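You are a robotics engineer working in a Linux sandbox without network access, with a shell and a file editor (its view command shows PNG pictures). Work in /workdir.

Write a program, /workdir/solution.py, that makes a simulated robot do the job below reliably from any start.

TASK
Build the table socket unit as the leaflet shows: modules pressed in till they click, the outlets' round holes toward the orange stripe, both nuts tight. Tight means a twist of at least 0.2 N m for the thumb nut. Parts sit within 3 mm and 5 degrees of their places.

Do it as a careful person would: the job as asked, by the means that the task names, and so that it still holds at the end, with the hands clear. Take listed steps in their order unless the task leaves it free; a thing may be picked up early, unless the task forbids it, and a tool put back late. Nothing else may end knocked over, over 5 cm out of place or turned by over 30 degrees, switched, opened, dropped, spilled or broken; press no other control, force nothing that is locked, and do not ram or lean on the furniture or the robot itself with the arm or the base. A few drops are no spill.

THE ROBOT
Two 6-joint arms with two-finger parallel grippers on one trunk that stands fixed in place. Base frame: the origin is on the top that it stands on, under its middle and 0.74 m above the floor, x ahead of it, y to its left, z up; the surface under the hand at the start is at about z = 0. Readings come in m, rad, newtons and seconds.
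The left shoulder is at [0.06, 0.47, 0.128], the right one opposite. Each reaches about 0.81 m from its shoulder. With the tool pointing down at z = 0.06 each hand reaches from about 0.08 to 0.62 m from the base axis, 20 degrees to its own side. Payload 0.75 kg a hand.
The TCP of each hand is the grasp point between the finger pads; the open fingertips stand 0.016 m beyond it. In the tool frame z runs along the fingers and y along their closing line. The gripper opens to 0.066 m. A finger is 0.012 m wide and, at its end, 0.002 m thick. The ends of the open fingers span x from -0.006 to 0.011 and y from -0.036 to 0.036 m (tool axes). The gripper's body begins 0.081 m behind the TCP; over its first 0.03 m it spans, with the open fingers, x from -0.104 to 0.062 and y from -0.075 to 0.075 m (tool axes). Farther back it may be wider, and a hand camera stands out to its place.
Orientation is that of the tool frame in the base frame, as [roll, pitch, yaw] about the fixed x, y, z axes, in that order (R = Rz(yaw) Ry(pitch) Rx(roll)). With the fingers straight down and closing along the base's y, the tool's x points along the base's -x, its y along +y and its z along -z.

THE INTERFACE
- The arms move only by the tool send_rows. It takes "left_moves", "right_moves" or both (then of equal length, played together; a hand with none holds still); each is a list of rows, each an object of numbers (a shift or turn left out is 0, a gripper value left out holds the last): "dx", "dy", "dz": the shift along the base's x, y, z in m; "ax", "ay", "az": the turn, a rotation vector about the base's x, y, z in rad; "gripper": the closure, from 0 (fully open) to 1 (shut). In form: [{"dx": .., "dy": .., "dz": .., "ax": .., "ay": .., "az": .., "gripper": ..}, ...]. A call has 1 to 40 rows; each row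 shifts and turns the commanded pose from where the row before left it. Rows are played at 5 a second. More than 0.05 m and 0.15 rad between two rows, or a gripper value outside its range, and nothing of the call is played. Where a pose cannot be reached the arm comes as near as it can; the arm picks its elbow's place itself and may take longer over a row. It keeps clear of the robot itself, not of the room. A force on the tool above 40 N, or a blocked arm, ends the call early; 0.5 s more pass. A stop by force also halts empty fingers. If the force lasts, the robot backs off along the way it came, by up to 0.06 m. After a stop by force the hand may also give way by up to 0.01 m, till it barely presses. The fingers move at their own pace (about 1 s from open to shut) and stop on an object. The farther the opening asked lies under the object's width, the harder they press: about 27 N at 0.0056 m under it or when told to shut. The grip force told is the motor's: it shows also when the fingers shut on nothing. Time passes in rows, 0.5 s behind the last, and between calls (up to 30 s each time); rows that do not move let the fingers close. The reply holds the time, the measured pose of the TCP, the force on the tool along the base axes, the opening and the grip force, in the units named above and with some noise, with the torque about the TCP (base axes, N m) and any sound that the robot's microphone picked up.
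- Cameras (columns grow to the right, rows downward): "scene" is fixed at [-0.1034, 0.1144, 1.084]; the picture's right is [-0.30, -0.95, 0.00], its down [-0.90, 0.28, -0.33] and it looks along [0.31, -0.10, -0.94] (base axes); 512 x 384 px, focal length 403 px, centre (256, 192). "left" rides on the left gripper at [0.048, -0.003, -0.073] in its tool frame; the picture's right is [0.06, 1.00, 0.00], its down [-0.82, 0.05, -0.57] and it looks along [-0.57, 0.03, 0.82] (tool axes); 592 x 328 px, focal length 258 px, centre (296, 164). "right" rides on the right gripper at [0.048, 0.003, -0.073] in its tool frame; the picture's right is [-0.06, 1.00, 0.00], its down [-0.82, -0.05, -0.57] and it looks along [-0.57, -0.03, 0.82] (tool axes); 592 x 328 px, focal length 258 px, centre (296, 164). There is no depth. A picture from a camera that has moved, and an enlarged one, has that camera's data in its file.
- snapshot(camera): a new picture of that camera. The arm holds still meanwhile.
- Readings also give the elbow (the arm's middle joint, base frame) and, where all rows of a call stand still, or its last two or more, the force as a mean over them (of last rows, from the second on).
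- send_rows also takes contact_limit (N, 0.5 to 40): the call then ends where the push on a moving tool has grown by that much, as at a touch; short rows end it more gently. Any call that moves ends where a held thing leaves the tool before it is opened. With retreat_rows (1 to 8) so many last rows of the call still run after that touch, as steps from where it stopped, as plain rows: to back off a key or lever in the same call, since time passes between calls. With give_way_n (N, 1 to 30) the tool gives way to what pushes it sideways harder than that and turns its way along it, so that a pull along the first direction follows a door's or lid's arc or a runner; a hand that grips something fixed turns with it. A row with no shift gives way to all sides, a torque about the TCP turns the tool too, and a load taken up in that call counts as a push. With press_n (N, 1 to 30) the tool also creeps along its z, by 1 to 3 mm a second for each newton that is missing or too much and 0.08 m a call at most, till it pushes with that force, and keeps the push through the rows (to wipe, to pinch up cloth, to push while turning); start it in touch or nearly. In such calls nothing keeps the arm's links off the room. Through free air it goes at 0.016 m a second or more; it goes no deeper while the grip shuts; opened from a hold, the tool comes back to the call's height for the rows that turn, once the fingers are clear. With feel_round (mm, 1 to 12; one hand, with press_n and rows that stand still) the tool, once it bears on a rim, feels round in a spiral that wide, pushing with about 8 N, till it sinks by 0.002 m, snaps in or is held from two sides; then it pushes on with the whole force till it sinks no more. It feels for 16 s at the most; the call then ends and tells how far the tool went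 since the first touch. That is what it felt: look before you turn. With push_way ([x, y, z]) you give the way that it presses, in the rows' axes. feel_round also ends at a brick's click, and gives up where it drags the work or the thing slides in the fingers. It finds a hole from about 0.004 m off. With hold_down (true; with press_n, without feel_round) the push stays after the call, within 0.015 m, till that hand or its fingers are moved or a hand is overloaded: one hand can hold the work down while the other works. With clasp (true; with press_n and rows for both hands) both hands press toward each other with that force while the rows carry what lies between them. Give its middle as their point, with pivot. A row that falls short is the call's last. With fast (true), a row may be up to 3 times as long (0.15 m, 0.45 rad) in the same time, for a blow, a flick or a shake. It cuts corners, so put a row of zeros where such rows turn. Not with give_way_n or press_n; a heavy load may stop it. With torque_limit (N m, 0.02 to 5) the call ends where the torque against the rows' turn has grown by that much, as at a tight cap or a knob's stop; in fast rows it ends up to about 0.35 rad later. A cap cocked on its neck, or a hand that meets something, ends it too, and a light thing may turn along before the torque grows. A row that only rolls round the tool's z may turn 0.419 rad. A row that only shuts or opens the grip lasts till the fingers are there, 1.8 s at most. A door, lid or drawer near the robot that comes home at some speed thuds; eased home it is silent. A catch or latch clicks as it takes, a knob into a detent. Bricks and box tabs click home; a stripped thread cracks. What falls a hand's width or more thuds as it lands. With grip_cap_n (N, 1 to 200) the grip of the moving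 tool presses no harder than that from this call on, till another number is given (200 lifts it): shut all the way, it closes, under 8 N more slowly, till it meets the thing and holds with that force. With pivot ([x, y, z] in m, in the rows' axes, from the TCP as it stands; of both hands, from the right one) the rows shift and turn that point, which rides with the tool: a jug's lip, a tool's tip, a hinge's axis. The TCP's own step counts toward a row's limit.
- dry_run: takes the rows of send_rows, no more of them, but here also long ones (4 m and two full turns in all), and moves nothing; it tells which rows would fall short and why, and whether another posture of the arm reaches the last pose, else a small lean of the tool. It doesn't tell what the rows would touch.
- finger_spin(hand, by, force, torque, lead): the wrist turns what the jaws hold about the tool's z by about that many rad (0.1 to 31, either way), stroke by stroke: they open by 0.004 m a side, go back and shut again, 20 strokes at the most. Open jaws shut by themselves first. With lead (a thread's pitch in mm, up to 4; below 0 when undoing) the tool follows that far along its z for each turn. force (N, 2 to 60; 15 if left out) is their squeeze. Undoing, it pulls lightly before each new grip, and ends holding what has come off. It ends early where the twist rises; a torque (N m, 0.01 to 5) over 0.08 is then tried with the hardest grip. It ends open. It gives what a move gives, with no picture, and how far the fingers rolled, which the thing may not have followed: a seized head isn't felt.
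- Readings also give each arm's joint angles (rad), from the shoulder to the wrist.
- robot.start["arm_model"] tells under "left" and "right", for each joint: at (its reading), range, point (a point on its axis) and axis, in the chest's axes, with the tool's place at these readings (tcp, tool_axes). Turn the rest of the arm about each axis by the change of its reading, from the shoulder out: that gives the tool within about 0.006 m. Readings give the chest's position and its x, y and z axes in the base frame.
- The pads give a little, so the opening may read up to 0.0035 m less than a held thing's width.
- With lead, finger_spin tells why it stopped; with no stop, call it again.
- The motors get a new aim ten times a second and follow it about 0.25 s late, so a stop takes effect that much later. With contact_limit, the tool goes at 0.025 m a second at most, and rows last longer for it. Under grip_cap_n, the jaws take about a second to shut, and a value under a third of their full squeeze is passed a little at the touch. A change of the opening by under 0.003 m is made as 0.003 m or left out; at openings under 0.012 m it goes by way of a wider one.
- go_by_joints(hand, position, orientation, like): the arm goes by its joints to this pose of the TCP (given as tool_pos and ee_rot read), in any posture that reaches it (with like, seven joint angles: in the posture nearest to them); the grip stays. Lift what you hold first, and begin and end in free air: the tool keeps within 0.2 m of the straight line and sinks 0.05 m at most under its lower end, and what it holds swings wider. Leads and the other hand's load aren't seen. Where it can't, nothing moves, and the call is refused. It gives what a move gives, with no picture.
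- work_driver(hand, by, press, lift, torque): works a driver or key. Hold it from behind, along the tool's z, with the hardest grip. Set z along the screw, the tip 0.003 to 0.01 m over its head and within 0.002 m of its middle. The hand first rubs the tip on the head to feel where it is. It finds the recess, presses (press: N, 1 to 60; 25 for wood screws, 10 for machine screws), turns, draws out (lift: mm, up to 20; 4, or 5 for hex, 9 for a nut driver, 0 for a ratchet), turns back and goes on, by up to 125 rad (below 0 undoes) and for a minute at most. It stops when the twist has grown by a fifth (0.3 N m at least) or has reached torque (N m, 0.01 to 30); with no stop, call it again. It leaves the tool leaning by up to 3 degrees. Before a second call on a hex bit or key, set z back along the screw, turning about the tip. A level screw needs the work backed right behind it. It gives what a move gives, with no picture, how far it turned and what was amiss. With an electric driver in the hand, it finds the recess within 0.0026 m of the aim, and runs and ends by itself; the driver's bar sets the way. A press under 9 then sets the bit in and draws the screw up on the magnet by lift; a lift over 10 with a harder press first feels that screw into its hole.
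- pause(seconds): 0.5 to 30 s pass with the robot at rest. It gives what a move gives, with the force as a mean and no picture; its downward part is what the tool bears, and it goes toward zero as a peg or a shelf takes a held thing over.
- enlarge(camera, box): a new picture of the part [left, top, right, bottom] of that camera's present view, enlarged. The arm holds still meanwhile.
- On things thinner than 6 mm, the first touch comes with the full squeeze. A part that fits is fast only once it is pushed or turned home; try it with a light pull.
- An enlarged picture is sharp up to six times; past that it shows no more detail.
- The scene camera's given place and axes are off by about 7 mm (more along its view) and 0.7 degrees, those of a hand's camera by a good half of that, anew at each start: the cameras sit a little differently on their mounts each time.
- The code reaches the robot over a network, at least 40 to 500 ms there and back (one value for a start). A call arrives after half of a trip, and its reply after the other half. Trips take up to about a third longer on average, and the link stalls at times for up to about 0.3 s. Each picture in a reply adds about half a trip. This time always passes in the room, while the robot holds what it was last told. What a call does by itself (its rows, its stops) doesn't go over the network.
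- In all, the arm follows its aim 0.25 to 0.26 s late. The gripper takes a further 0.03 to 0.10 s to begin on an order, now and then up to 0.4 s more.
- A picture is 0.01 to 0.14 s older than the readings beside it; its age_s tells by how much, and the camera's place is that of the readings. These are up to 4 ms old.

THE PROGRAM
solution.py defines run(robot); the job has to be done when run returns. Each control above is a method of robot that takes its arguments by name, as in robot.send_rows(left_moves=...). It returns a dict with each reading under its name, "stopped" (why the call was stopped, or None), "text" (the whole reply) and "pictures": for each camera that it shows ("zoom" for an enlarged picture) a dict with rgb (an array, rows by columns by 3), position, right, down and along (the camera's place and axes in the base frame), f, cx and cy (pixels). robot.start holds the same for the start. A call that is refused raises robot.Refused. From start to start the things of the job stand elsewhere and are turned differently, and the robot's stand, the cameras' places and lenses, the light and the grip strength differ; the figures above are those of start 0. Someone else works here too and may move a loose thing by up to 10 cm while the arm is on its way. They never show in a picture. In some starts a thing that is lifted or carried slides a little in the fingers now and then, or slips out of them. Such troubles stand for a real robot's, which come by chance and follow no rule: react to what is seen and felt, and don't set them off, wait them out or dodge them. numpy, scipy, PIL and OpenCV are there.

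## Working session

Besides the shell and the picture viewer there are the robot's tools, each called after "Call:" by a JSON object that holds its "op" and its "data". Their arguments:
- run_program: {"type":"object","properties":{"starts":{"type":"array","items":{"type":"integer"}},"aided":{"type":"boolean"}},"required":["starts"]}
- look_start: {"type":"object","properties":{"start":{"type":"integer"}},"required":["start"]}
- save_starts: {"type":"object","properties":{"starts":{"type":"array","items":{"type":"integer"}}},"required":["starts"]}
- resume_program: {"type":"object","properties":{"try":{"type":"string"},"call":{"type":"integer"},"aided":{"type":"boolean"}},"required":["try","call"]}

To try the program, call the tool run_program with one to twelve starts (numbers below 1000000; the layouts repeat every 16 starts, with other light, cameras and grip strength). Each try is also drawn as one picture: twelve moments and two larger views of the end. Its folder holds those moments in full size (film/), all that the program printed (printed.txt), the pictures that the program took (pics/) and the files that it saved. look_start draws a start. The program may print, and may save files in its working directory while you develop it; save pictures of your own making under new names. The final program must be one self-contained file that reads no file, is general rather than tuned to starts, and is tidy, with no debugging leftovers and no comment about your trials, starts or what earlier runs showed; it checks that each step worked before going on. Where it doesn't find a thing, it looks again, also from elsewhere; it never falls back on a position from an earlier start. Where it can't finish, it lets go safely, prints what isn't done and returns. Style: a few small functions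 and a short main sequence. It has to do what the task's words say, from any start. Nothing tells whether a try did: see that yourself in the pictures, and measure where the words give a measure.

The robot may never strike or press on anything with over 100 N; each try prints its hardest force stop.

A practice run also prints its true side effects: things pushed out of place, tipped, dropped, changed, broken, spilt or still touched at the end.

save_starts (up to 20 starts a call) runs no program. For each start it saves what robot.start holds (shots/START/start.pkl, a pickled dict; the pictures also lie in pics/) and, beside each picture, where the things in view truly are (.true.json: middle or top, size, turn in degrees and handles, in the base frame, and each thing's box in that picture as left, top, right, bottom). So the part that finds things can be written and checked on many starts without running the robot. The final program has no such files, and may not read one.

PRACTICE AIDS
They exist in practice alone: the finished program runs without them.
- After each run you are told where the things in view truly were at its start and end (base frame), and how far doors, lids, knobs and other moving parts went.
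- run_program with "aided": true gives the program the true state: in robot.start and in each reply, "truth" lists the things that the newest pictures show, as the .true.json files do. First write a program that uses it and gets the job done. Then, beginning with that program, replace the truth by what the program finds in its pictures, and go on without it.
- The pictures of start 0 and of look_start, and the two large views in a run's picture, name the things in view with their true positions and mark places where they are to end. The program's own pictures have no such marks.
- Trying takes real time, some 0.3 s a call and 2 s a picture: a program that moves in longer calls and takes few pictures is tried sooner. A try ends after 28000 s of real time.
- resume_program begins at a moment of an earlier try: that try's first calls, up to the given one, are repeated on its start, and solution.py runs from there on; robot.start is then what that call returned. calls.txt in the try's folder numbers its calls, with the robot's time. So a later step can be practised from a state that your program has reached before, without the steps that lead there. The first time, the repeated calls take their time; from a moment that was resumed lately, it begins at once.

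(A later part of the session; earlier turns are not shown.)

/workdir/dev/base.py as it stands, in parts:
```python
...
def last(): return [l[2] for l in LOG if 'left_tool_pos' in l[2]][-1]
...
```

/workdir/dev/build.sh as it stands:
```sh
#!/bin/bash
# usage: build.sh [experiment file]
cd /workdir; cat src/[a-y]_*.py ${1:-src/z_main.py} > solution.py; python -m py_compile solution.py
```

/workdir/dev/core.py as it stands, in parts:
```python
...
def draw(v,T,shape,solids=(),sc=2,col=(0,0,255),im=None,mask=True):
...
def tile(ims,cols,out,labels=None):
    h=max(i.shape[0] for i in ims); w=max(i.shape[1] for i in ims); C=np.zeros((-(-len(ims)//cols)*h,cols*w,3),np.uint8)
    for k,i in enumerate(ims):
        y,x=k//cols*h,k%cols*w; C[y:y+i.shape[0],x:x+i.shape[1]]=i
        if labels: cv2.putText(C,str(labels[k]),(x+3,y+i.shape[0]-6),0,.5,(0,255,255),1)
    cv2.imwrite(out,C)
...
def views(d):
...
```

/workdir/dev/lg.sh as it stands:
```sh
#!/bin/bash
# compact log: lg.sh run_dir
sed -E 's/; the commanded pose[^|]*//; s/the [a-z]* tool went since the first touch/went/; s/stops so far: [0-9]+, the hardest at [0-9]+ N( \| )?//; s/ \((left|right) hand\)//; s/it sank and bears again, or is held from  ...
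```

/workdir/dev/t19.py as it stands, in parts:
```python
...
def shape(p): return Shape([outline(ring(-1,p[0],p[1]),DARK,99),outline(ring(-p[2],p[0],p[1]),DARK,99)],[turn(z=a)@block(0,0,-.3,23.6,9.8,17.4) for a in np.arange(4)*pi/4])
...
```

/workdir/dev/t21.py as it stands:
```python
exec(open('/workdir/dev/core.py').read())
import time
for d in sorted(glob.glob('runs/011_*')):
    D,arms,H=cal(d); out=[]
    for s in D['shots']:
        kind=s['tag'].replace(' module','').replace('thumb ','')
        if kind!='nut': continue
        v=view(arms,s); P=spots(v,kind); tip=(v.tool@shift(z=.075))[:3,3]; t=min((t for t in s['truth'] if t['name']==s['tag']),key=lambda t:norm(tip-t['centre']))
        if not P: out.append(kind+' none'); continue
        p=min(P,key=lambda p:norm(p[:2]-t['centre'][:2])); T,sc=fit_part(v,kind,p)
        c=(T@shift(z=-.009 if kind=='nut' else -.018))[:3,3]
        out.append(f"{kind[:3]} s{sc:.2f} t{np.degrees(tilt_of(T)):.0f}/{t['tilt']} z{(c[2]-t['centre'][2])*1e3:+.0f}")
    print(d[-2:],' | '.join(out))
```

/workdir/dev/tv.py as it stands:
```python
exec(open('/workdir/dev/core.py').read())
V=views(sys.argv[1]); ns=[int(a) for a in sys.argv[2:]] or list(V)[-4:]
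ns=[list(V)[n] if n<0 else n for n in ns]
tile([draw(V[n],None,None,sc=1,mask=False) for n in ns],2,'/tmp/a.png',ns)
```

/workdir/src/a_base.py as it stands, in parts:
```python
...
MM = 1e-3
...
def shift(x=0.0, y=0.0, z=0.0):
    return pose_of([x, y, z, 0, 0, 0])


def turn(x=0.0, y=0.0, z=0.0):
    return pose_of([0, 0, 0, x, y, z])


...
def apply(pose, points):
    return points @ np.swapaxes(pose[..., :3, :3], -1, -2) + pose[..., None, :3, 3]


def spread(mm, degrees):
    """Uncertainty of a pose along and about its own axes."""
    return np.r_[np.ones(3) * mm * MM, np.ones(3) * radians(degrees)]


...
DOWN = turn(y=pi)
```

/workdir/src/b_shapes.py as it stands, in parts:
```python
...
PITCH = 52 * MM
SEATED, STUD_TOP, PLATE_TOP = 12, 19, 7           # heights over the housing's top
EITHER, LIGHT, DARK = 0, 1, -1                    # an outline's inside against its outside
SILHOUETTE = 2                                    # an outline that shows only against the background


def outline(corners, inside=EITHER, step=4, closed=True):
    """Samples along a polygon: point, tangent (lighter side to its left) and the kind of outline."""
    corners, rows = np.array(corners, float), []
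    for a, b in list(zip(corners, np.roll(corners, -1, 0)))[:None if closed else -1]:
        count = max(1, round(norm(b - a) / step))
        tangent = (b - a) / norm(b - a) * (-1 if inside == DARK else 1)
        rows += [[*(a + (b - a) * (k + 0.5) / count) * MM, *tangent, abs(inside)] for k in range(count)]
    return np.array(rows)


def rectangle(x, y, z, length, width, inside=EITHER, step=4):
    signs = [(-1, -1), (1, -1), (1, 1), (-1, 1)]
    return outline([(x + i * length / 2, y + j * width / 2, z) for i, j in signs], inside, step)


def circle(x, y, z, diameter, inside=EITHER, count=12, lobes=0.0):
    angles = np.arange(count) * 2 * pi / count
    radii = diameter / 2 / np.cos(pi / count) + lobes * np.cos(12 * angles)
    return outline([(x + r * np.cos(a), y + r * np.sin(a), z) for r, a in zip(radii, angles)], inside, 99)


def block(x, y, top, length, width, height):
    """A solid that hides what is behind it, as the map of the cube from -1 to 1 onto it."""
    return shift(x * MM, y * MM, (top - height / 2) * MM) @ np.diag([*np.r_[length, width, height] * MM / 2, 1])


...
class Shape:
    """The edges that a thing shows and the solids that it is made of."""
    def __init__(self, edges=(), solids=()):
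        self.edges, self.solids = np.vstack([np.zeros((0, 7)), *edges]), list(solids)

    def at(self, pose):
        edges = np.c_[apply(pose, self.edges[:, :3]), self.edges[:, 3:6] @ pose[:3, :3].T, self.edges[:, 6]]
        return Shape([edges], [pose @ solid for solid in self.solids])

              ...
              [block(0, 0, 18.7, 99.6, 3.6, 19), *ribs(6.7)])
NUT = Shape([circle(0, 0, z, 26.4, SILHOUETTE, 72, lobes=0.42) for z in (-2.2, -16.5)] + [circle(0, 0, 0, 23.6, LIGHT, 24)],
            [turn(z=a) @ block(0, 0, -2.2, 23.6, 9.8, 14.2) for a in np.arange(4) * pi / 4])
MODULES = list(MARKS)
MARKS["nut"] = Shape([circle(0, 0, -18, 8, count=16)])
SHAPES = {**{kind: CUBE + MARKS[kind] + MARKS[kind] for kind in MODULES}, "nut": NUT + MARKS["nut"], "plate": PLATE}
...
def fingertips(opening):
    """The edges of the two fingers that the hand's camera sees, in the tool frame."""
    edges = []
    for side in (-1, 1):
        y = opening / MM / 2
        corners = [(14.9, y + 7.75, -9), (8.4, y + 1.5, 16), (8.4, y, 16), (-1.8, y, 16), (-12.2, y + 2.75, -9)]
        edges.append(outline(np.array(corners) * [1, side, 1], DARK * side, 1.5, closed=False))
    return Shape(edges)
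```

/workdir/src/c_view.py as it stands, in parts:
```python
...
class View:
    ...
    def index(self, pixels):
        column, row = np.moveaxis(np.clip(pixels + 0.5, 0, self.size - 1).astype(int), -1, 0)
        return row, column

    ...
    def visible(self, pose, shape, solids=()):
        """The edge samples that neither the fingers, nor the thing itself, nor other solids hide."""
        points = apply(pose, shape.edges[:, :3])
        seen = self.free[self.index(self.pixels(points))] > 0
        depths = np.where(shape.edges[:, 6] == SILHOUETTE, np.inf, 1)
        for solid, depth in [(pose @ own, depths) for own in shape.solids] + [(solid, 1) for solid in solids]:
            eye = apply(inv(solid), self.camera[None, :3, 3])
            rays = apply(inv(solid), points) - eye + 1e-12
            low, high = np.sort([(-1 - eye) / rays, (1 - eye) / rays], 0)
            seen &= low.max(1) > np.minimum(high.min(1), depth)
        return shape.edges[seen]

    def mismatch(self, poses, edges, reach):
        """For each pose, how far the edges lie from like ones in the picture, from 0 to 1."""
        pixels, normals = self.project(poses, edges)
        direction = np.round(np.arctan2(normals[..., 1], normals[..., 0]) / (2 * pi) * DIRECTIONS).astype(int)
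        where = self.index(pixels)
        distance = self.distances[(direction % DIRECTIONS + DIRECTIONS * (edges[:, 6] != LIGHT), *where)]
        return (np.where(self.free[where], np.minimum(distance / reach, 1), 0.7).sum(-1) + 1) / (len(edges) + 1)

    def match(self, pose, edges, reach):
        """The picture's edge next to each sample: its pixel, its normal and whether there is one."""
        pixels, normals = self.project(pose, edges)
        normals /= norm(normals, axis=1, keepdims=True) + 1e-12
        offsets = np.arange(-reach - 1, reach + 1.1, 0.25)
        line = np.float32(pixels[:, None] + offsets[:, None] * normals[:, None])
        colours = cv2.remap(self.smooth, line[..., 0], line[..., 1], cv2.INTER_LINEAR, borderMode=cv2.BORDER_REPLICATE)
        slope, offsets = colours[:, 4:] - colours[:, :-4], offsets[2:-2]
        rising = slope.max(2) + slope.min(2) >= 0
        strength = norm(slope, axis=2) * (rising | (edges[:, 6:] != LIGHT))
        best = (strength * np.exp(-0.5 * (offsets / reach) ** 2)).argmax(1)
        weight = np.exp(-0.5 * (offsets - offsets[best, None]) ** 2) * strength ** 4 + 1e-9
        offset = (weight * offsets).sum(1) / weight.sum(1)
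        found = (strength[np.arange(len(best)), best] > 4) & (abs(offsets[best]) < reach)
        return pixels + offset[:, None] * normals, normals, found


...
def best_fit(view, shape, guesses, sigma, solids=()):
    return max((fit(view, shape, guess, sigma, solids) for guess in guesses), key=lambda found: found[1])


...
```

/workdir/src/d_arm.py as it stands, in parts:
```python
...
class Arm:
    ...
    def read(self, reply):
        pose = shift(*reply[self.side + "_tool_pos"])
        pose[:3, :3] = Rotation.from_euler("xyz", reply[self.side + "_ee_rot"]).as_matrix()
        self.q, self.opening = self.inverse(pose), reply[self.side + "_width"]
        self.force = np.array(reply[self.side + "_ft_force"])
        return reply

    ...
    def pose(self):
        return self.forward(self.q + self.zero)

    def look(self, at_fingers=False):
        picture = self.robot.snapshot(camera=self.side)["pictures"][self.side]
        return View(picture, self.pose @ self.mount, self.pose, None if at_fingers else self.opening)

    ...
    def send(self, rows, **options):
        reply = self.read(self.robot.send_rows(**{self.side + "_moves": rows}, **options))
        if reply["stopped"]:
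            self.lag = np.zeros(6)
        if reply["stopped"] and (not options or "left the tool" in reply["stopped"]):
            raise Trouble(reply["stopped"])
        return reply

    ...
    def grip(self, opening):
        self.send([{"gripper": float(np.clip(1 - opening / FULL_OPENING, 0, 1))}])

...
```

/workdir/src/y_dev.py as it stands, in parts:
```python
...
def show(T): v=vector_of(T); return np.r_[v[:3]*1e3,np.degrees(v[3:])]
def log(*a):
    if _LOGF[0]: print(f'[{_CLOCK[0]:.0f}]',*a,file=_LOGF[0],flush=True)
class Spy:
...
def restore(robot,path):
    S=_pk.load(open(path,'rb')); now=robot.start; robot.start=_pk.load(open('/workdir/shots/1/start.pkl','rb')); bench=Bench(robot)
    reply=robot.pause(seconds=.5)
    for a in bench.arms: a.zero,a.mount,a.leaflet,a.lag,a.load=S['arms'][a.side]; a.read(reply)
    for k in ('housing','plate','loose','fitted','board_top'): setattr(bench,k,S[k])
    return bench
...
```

Call:
{"op": "resume_program", "data": {"try": "019_start2", "call": 288, "aided": true}}

```text
start 2: the program ran to its end; ended at 961 s after 81 calls; force stops 0; side effects: power nut1 is still touched; picture: runs/021_start2/film.png
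truly, at the start (base frame, m): socket housing middle [0.26, 0.02, 0.038], turned -89.0 degrees; face plate middle [0.421, 0.024, 0.03], turned -89.0 degrees; fuse module middle [0.202, -0.345, 0.027], turned 174.0 degrees; outlet module middle [0.233, 0.23, 0.027], turned -5.0 degrees; outlet module middle [0.365, -0.161, 0.027], turned 153.0 degrees; outlet module middle [0.469, 0.297, 0.027], turned 126.0 degrees; charger module middle [0.177, -0.193, 0.023], turned 97.0 degrees; video module middle [0.206, 0.345, 0.027], turned -124.0 degrees; network module middle [0.351, 0.236, 0.027], turned 110.0 degrees; audio module middle [0.342, -0.344, 0.027], turned 102.0 degrees; thumb nut middle [0.4, 0.38, 0.018], turned 42.0 degrees; thumb nut middle [0.457, -0.275, 0.018], turned -3.0 degrees; socket kit board middle [0.338, 0.022, 0.009], turned -89.0 degrees; socket unit leaflet middle [0.623, 0.0, 0.133], turned -90.0 degrees
truly, at the end (base frame, m): socket housing middle [0.26, 0.02, 0.038], turned -88.0 degrees; face plate middle [0.259, 0.02, 0.062], turned 92.0 degrees; fuse module middle [0.232, 0.098, 0.041], turned 91.0 degrees; outlet module middle [0.233, 0.046, 0.041], turned -88.0 degrees; outlet module middle [0.234, -0.006, 0.041], turned -88.0 degrees; outlet module middle [0.236, -0.058, 0.041], turned -88.0 degrees; charger module middle [0.284, 0.099, 0.041], turned -89.0 degrees; video module middle [0.285, 0.047, 0.041], turned -88.0 degrees; network module middle [0.286, -0.005, 0.041], turned 92.0 degrees; audio module middle [0.288, -0.057, 0.041], turned -179.0 degrees; thumb nut middle [0.257, 0.142, 0.066], turned -133.0 degrees; thumb nut middle [0.265, -0.1, 0.105], turned 76.0 degrees; socket kit board middle [0.338, 0.022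, 0.009], turned -89.0 degrees; socket unit leaflet middle [0.623, 0.0, 0.133], turned -90.0 degrees
TROUBLE nut the nut is not in the hand as it should be
```

```bash
cd /workdir; dev/lg.sh runs/021_start2 | cut -c1-420 | tail -n +10
```

```text
[642] at [-1.18 -0.42 36.02 0.51 -0.48 -0.3 ]
[645] held [ 0.03 0.09 -0.01 -0.14 -0. 0.02] 0.65 0.0048
[645] H [ 0.11 0.11 0.34 0.93 0.12 -0.16] 0.6
[645] at [-0.47 0.43 28.49 -0.67 -0.38 0.13]
[649] line 14 [-0.01 0.17 14.83 -0.01 0.26 -0.03] [-0.1 -0.4 -2.5]
[650] line 6 [-0.62 -0.3 4.53 0.13 -0.1 -0.05] [ 0.5 -0.7 -2.4]
[652] line 0 [ 0.43 -0.01 1.83 -0.1 -0.14 -0.07] [-0.3 1.4 -1.1]
[652] held [-0.02 -0.25 0.01 0.02 -0.12 -0.06] 0.54 0.0048
[652] H [-0.26 0.3 -0.36 0.22 0.12 -0.08] 0.6
[652] down [ 0.64 -0.53 2.19 -0.3 -0.38 -0.05]
[658] H [ 0.13 -0.13 -0.69 -0.31 -0.28 0.03] 0.74
[658] seat [ 0.8 -0.57 2.59 0.1 0.2 0.01] 0.78
[664] plan nut 0.0
[664] left [ 0. 0. -4. 0. 0. 0.] 0.014 True [406.14 380.6 28.04 -2.01 -2.04 72.74]
[671] pregrasp [-0.16 -0.14 1.29 1.79 -0.66 -0.41] 0.77
[680] held [-1.11 -0.05 0.58 0.47 -0.06 0.12] 0.7 0.0258
[680] in hand [-1.11 -0.05 -3.42 0.47 -0.06 0.12]
[688] held [ 0.03 0.09 -0.03 -0.33 0.13 -0.12] 0.6 0.0258
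[688] H [-0.35 0.19 1.62 0.04 0.22 0.31] 0.71
[688] at [-0.58 4.62 46.74 -2.2 0.85 -0.51]
[691] held [ 0.04 -0.01 -0.01 -0.02 0.18 -0.07] 0.67 0.0258
[691] H [-0.55 0.18 0.22 -0.06 0.07 -0.12] 0.76
[691] at [-1.13 -0.5 23.18 -0.03 0.47 0.3 ]
[696] line 13 [ 0.69 -0.43 13.36 0.16 -0.29 0.01] [0.2 0.3 1.4]
[697] line 10 [ 0.21 -0.23 9.83 0.01 0.07 0.13] [ 0.6 -1.1 4.3]
[714] # 52 send_rows went: [0.0003, 0.0004, -0.0004]
[716] # 53 send_rows row 2: TOUCH
[716] held [ 0.36 0.05 0.23 -0.36 0.63 0.03] 0.66 0.0258
[716] H [-0.59 0.22 -0.32 -0.24 0.05 -0.04] 0.66
[716] felt [ 0.67 0.08 9.73 -0.37 -0.3 -2.21]
[782] # 56 finger_spin fingers rolled: 17.628 | strokes: 7
[782] spun [ 1.86 1.7 5.79 2.09 -0.14 -111.28] None 0.0411
[853] # 58 finger_spin fingers rolled: 12.741 | strokes: 5
[853] spun [ 0.75 0.3 1.28 2.36 -0.23 -119.81] None 0.066
[923] # 60 finger_spin fingers rolled: 7.627 | strokes: 5 | stopped: the twist at the wrist rose to the torque asked for
[923] spun [ 0.5 -1.52 2.85 -0.5 -0.65 1.28] the twist at the wrist rose to the torque asked for 0.0653
[926] H [ 0.33 -0.71 -0. 0.2 -0.19 0.12] 0.73
[926] seat [ 0.23 0.26 2.05 -1.12 -2.22 12.85] 0.67
[937] plan nut 0.0
[937] right [ 0. -0. -4. -0. 0. -30.] 0.014 True [ 466.19 -275.21 24.65 3.42 -0.57 -151.94]
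[946] pregrasp [-0.48 -0.16 1.07 -0.7 -2.69 0.11] 0.66
[955] held [ 1.28 0.79 0.1 0.45 -0.94 0.07] 0.65 0.0258
[955] in hand [ 1.5 0.04 -3.9 0.19 -1.04 -29.93]
[960] held [ 1.77 1.64 -12.5 1. -9.96 -0.2 ] 0.2 0.0252
[960] TROUBLE the nut is not in the hand as it should be
```

```bash
cd /workdir; python dev/tv.py runs/021_start2 -4 -3 -2 -1 55 63; grep -A22 '## 60 ' runs/021_start2/replies.txt | grep -vE '^right|chest' | cut -c1-200
```

```text
## 60 finger_spin {'hand': 'left', 'by': 31, 'lead': 1.25, 'torque': 0.3}
clock: 923.2
left_tool_pos: [0.2585, 0.1471, 0.0759]
left_ee_rot: [-3.121, -0.007, 1.55]
left_ft_force: [-0.7, -0.5, -0.2]
left_mean force: [0.29, -0.26, -0.09]
left_wrist_torque: [0.02, 0.0, -0.02]
left_width: 0.0653
left_gripper_force: 0.0
left_joint angles: [1.012, 0.19, 0.0, 1.852, 0.014, 1.119, -0.588]
left_elbow: [0.121, 0.372, 0.4111]
fingers rolled: 7.627Traceback (most recent call last):
  File "/workdir/dev/tv.py", line 4, in <module>
    tile([draw(V[n],None,None,sc=1,mask=False) for n in ns],2,'/tmp/a.png',ns)
               ~^^^
KeyError: 63
```

View /tmp/a.png

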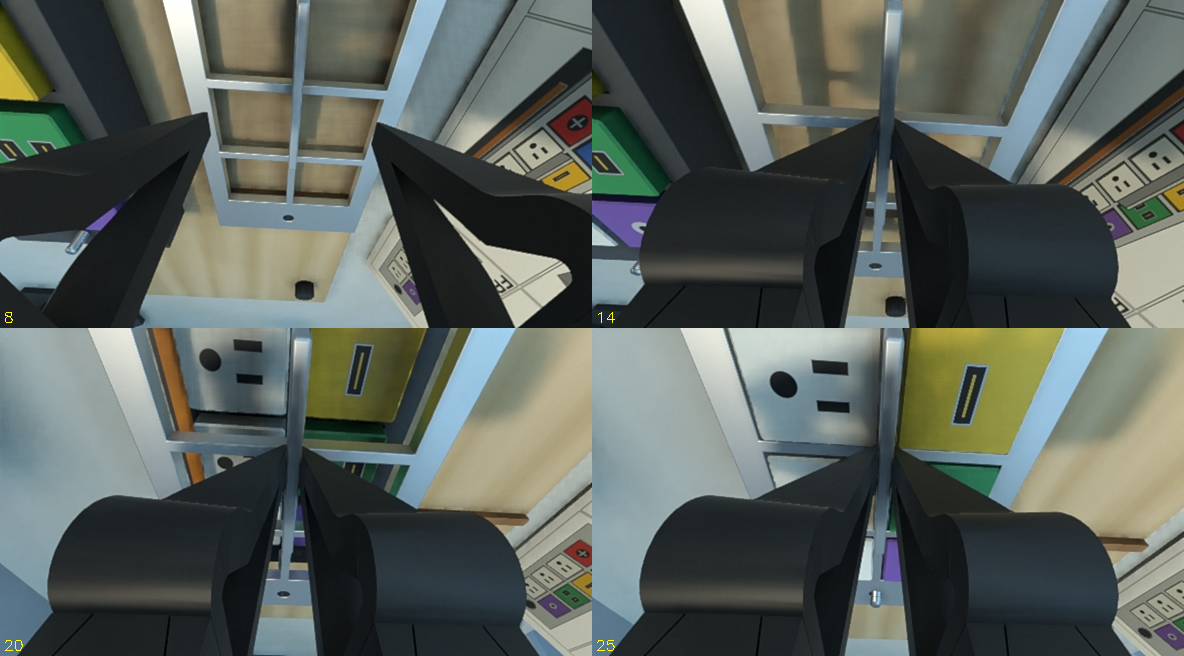

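```bash
cd /workdir; python dev/tv.py runs/021_start2 -4 -3 -2 -1 55 61
```

```text
(no output)
```

View /tmp/a.png

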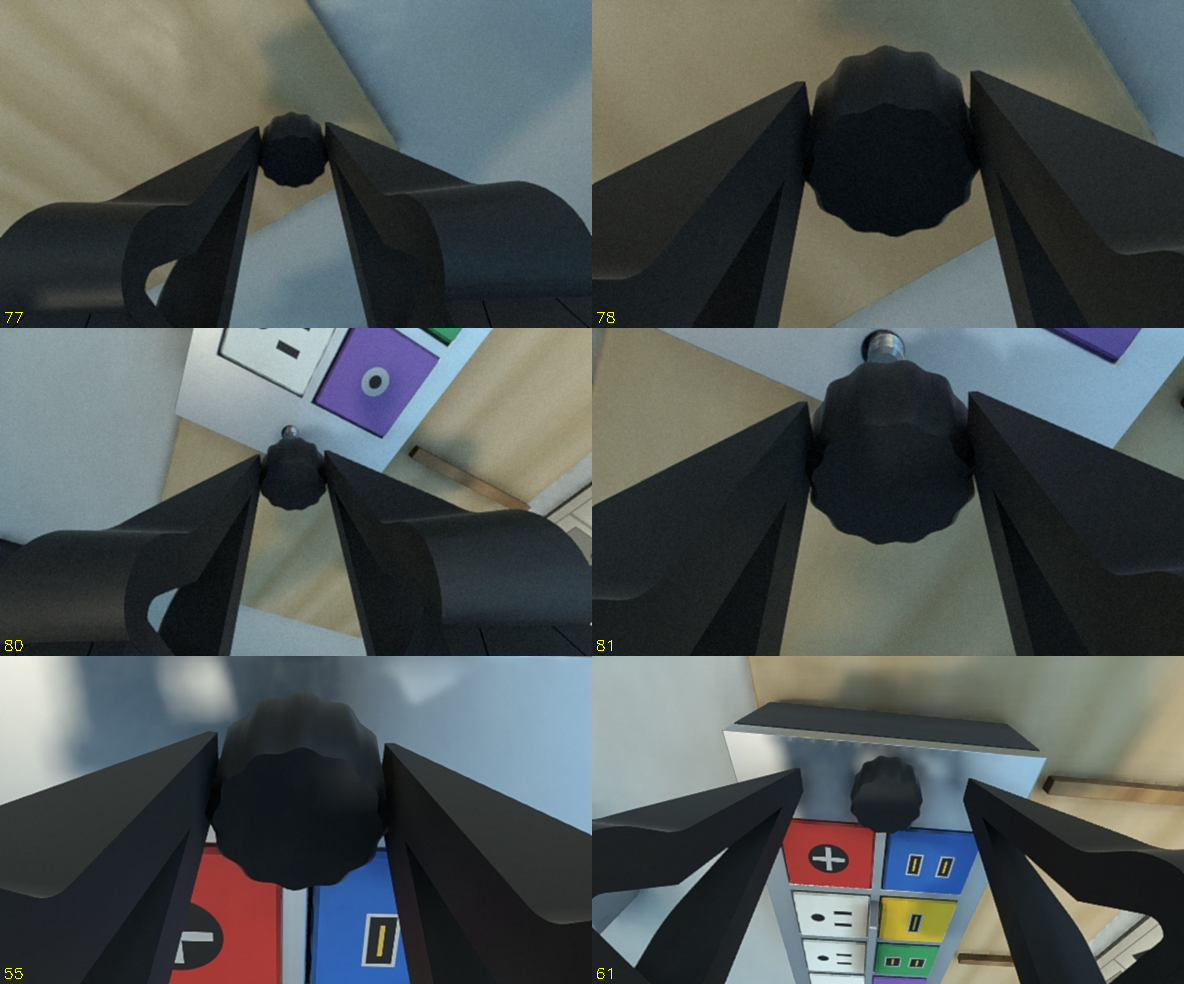

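```bash
cd /workdir
python - <<'EOF'
p='/workdir/src/b_shapes.py'; s=open(p).read()
s=s.replace("SILHOUETTE = 2                                    # an outline that shows only against the background\n","")
s=s.replace("SEATED, STUD_TOP, PLATE_TOP = 12, 19, 7           #","MODULE_TOP, PLATE_TOP, NUT_TOP = 12, 9, 27        #")
a=s.index('def outline'); b=s.index('def rectangle')
s=s[:a]+'''def outline(corners, inside=EITHER, step=4, closed=True):
    """Samples along a polygon: point, tangent (lighter side to its left), whether that counts, and a 1."""
    corners, rows = np.array(corners, float), []
    for a, b in list(zip(corners, np.roll(corners, -1, 0)))[:None if closed else -1]:
        count = max(1, round(norm(b - a) / step))
        tangent = (b - a) / norm(b - a) * (inside or 1)
        rows += [[*(a + (b - a) * (k + 0.5) / count) * MM, *tangent, abs(inside), 1] for k in range(count)]
    return np.array(rows)


def silhouette(samples):
    """Marks samples as showing only where nothing of their own thing lies behind them."""
    return np.c_[samples[:, :7], np.full(len(samples), np.inf)]


'''+s[b:]
s=s.replace("np.zeros((0, 7))","np.zeros((0, 8))").replace("self.edges[:, 6]]","self.edges[:, 6:]]")
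a=s.index('NUT = Shape'); b=s.index('MODULES = ')
s=s[:a]+'''NUT = Shape([silhouette(circle(0, 0, z, 26.4, DARK, 72, lobes=0.42)) for z in (-2.2, -16.5)]
            + [silhouette(outline([(x, y, -3), (x, y, -16)], step=2, closed=False))
               for x, y in 13.6 * np.c_[np.cos(np.arange(12) * pi / 6), np.sin(np.arange(12) * pi / 6)]]
            + [circle(0, 0, 0, 23.6, count=24)],
            [turn(z=a) @ block(0, 0, -2.4, 25, 6.7, 13.9) for a in np.arange(6) * pi / 6])
'''+s[b:]
s=s.replace("DARK * side, 1.5","LIGHT * side, 1.5")
open(p,'w').write(s)
p='/workdir/src/c_view.py'; s=open(p).read()
s=s.replace("(edges[:, 6] != LIGHT)","(edges[:, 6] == EITHER)").replace("(edges[:, 6:] != LIGHT)","(edges[:, 6:7] == EITHER)")
a=s.index("        depths = np.where"); b=s.index("    def mismatch")
s=s[:a]+'''        for solid, depth in [(pose @ own, shape.edges[:, 7]) for own in shape.solids] + [(other, 1) for other in solids]:
            eye = apply(inv(solid), self.camera[None, :3, 3])
            rays = apply(inv(solid), points) - eye + 1e-12
            low, high = np.sort([(-1 - eye) / rays, (1 - eye) / rays], 0)
            seen &= low.max(1) > np.minimum(high.min(1), depth)
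        edges = shape.edges[seen]
        edges[:, 3:6] *= np.sign((inv(pose) @ self.camera)[2, 3] - edges[:, 2:3])
        return edges

'''+s[b:]
open(p,'w').write(s)
EOF
sed -i 's/SEATED/MODULE_TOP/' dev/e_mod.py
cat > dev/t27.py <<'EOF'
exec(open('/workdir/dev/core.py').read())
V=views('runs/021_start2'); print([(n,round(v.focal)) for n,v in V.items()])
held=DOWN@shift(z=-.004); ims=[]
for n in V:
    if V[n].focal<300 or V[n].s['opening']>.03: continue
    b,z=V[n-1],V[n]; sigma=spread([3,.4,3],[.7,6,.7]); out=[]
    for k in range(3):
        T,s=best_fit(b,SHAPES['nut'],[b.tool@held@shift(z=d) for d in (0,-.003,-.006)],sigma)
        T2,s2=best_fit(z,SHAPES['nut'],[T@turn(y=a) for a in (0,.15,-.15)],sigma/3)
        out.append(f"{show(inv(b.tool@held)@T)[[0,2,4]]} {s:.2f} {show(inv(b.tool@held)@T2)[[0,2,4]]} {s2:.2f}")
    print(n,' | '.join(out)); ims.append(draw(z,T2,SHAPES['nut'],sc=1)[:,150:450])
tile(ims,3,'/tmp/a.png')
EOF
python dev/t27.py;  python dev/t21.py | tr '\n' ' '
```

```text
[(4, 258), (8, 258), (14, 258), (16, 258), (18, 258), (20, 258), (25, 258), (29, 258), (31, 258), (34, 258), (35, 647), (41, 258), (42, 647), (44, 258), (45, 647), (47, 258), (48, 647), (54, 258), (55, 647), (57, 258), (59, 258), (61, 258), (64, 258), (67, 258), (70, 258), (71, 647), (77, 258), (78, 647), (80, 258), (81, 647)]
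42 [-0.86 -0.02 -0.48] 0.77 [-1.15  0.54 -0.34] 0.73 | [-0.86 -0.03 -0.49] 0.77 [-1.13  0.54 -0.23] 0.73 | [-0.86 -0.03 -0.47] 0.77 [-1.13  0.54 -0.22] 0.72
45 [-0.65 -0.17  0.25] 0.74 [-1.03  0.47  0.15] 0.67 | [-0.65 -0.18  0.22] 0.74 [-1.03  0.48  0.15] 0.68 | [-0.65 -0.17  0.24] 0.74 [-1.04  0.48  0.14] 0.67
48 [-0.68 -0.18  0.07] 0.76 [-1.07  0.5   0.03] 0.72 | [-0.7  -0.16  0.02] 0.77 [-1.05  0.5   0.15] 0.71 | [-0.69 -0.17  0.07] 0.77 [-1.04  0.49  0.18] 0.73
55 [-0.18 -0.42 -0.64] 0.70 [-0.9   0.81  0.01] 0.72 | [-0.23 -0.33 -0.57] 0.69 [-0.9   0.82  0.01] 0.72 | [-0.19 -0.38 -0.58] 0.70 [-0.91  0.83  0.02] 0.74
78 [ 2.08 -0.77 -0.68] 0.77 [ 1.6   0.07 -0.65] 0.70 | [ 2.1  -0.8  -0.63] 0.76 [ 1.63  0.05 -0.53] 0.70 | [ 2.09 -0.78 -0.63] 0.76 [ 1.61  0.07 -0.59] 0.69
81 [ 2.07 -2.73  4.92] 0.45 [ 3.88 -5.22  3.31] 0.26 | [ 2.07 -2.76  4.93] 0.45 [ 3.94 -5.3   3.23] 0.25 | [ 2.1  -2.81  4.81] 0.46 [ 3.92 -5.27  3.23] 0.24
32 nut s0.76 t27/28 z-4 | nut s0.76 t3/0 z-2 33 nut s0.78 t2/0 z-2 | nut s0.77 t2/0 z+1 35 nut s0.68 t11/29 z-6 | nut s0.71 t177/0 z-5 36 nut s0.76 t3/0 z-3 | nut s0.72 t4/0 z-3 38 nut s0.72 t5/0 z-3 | nut s0.77 t3/0 z-3 39 nut s0.78 t2/0 z+2 | nut s0.74 t22/0 z+3 41 nut s0.76 t3/0 z-0 | nut s0.82 t19/26 z+1 45 nut s0.77 t3/0 z-2 | nut s0.73 t177/0 z-2 
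```

View /tmp/a.png

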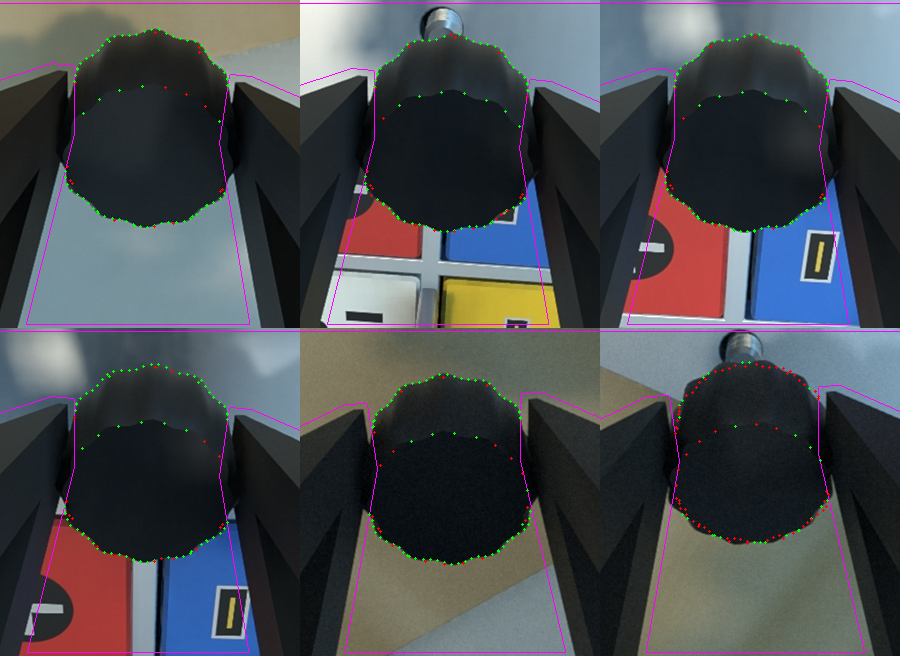

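```bash
cd /workdir; grep -n finger_spin runs/021_start2/calls.txt; head -3 runs/021_start2/calls.txt; cat > dev/e_torque.py <<'EOF'

def run(robot):
    robot=Spy(robot); bench=restore(robot,'/workdir/runs/021_start2/state_nut-122.pkl'); arm=bench.arms[0]; arm.lag*=0
    kind,held=arm.load; arm.load=None
    log([t for t in robot.last.get('truth',[]) if 'nut' in t['name']])
    def nut():
        v=arm.look(); T=[t for t in robot.last.get('truth',[]) if 'nut' in t['name'] or 'housing' in t['name']]
        return [(t['name'][-3:],t['yaw'],t['centre'][2]) for t in T if t['centre'][2]>.03]
    def roll(a,n):
        out=[]
        for k in range(n):
            z=arm.pose[:3,2]*a; r=arm.send([dict(ax=z[0],ay=z[1],az=z[2]),{},{}]); out.append((round(np.degrees(arm.q[5]),1),r['left_wrist_torque'][2]))
        return str(out).replace('np.float64','')
    log('free+',roll(.03,4)); log('free-',roll(-.03,4)); log(nut())
    arm.grip(0); log('grip',arm.opening,robot.last['left_gripper_force'])
    log('tighten',roll(.02,8)); log(nut()); log('loosen',roll(-.02,22)); log(nut())
    for tq in (.3,.3,.5,.8):
        r=arm.read(robot.finger_spin(hand='left',by=6,lead=1.25,torque=tq)); log(tq,r['stopped'],nut())
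EOF
dev/build.sh dev/e_torque.py
```

```text
344:344 781.9 s finger_spin
346:346 852.8 s finger_spin
348:348 923.2 s finger_spin
1 0.9 s send_rows
2 4.2 s send_rows
3 7.6 s send_rows
```

Call:
{"op": "resume_program", "data": {"try": "021_start2", "call": 348, "aided": true}}

```text
start 2: the program ran to its end; ended at 1089 s after 51 calls; force stops 0; side effects: none; picture: runs/022_start2/film.png
truly, at the start (base frame, m): socket housing middle [0.26, 0.02, 0.038], turned -89.0 degrees; face plate middle [0.421, 0.024, 0.03], turned -89.0 degrees; fuse module middle [0.202, -0.345, 0.027], turned 174.0 degrees; outlet module middle [0.233, 0.23, 0.027], turned -5.0 degrees; outlet module middle [0.365, -0.161, 0.027], turned 153.0 degrees; outlet module middle [0.469, 0.297, 0.027], turned 126.0 degrees; charger module middle [0.177, -0.193, 0.023], turned 97.0 degrees; video module middle [0.206, 0.345, 0.027], turned -124.0 degrees; network module middle [0.351, 0.236, 0.027], turned 110.0 degrees; audio module middle [0.342, -0.344, 0.027], turned 102.0 degrees; thumb nut middle [0.4, 0.38, 0.018], turned 42.0 degrees; thumb nut middle [0.457, -0.275, 0.018], turned -3.0 degrees; socket kit board middle [0.338, 0.022, 0.009], turned -89.0 degrees; socket unit leaflet middle [0.623, 0.0, 0.133], turned -90.0 degrees
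truly, at the end (base frame, m): socket housing middle [0.257, 0.022, 0.038], turned -87.0 degrees; face plate middle [0.257, 0.022, 0.062], turned 93.0 degrees; fuse module middle [0.227, 0.099, 0.041], turned 92.0 degrees; outlet module middle [0.23, 0.047, 0.041], turned -87.0 degrees; outlet module middle [0.232, -0.005, 0.041], turned -87.0 degrees; outlet module middle [0.235, -0.057, 0.041], turned -87.0 degrees; charger module middle [0.279, 0.101, 0.041], turned -87.0 degrees; video module middle [0.282, 0.049, 0.041], turned -87.0 degrees; network module middle [0.284, -0.003, 0.041], turned 93.0 degrees; audio module middle [0.287, -0.054, 0.041], turned -177.0 degrees; thumb nut middle [0.251, 0.144, 0.066], turned -132.0 degrees; thumb nut middle [0.457, -0.276, 0.018], turned -3.0 degrees; socket kit board middle [0.338, 0.022, 0.009], turned -89.0 degrees; socket unit leaflet middle [0.623, 0.0, 0.133], turned -90.0 degrees
```

```bash
cd /workdir; dev/lg.sh runs/022_start2 | cut -c1-620
```

```text
[935] [{'name': 'thumb nut', 'centre': [0.254, 0.143, 0.066], 'size': [0.027, 0.027, 0.018], 'yaw': -132.0, 'tilt': 0, 'foot_top_z': [0.057, 0.074]}, {'name': 'thumb nut', 'centre': [0.457, -0.276, 0.018], 'size': [0.027, 0.027, 0.018], 'yaw': -3.0, 'tilt': 0, 'foot_top_z': [0.009, 0.027]}]
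[941] free+ [((62.3), -0.01), ((63.4), 0.05), ((65.2), 0.01), ((67.1), 0.0)]
[947] free- [((65.5), 0.03), ((63.8), 0.01), ((62.5), -0.01), ((60.4), -0.01)]
[947] [('ing', -88.0, 0.038), ('nut', -132.0, 0.066)]
[949] grip 0.0255 32.0
[961] tighten [((60.6), 0.12), ((60.9), 0.22), ((61.9), 0.2), ((63.0), 0.26), ((63.4), 0.39), ((64.8), 0.32), ((65.1), 0.42), ((66.6), 0.4)]
[961] [('ing', -88.0, 0.038), ('nut', -133.0, 0.066)]
[994] loosen [((66.9), 0.24), ((66.9), 0.1), ((66.8), -0.02), ((66.1), -0.22), ((65.6), -0.29), ((64.2), -0.3), ((63.9), -0.34), ((62.8), -0.37), ((61.5), -0.37), ((60.8), -0.4), ((59.2), -0.37), ((58.2), -0.31), ((56.6), -0.29), ((55.2), -0.21), ((53.8), -0.24), ((53.1), -0.21), ((51.2), -0.15), ((50.6), -0.23), ((48.8), -0.16), ((48.2), -0.17), ((46.3), -0.13), ((46.0), -0.14)]
[994] [('ing', -88.0, 0.038), ('nut', -116.0, 0.066)]
[1007] # 44 finger_spin fingers rolled: 0.175 | strokes: 2 | stopped: the twist at the wrist rose to the torque asked for
[1007] 0.3 the twist at the wrist rose to the torque asked for [('ing', -88.0, 0.038), ('nut', -129.0, 0.066)]
[1022] # 46 finger_spin fingers rolled: 0.454 | strokes: 2 | stopped: the twist at the wrist rose to the torque asked for
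[1022] 0.3 the twist at the wrist rose to the torque asked for [('ing', -88.0, 0.038), ('nut', -130.0, 0.066)]
[1066] # 48 finger_spin fingers rolled: 2.234 | strokes: 3 | stopped: the twist at the wrist rose to the torque asked for
[1066] 0.5 the twist at the wrist rose to the torque asked for [('ing', -87.0, 0.038), ('nut', -132.0, 0.066)]
[1088] # 50 finger_spin fingers rolled: 1.065 | strokes: 2 | stopped: the grip shut on nothing
[1088] 0.8 the grip shut on nothing [('ing', -87.0, 0.038), ('nut', -132.0, 0.066)]
```

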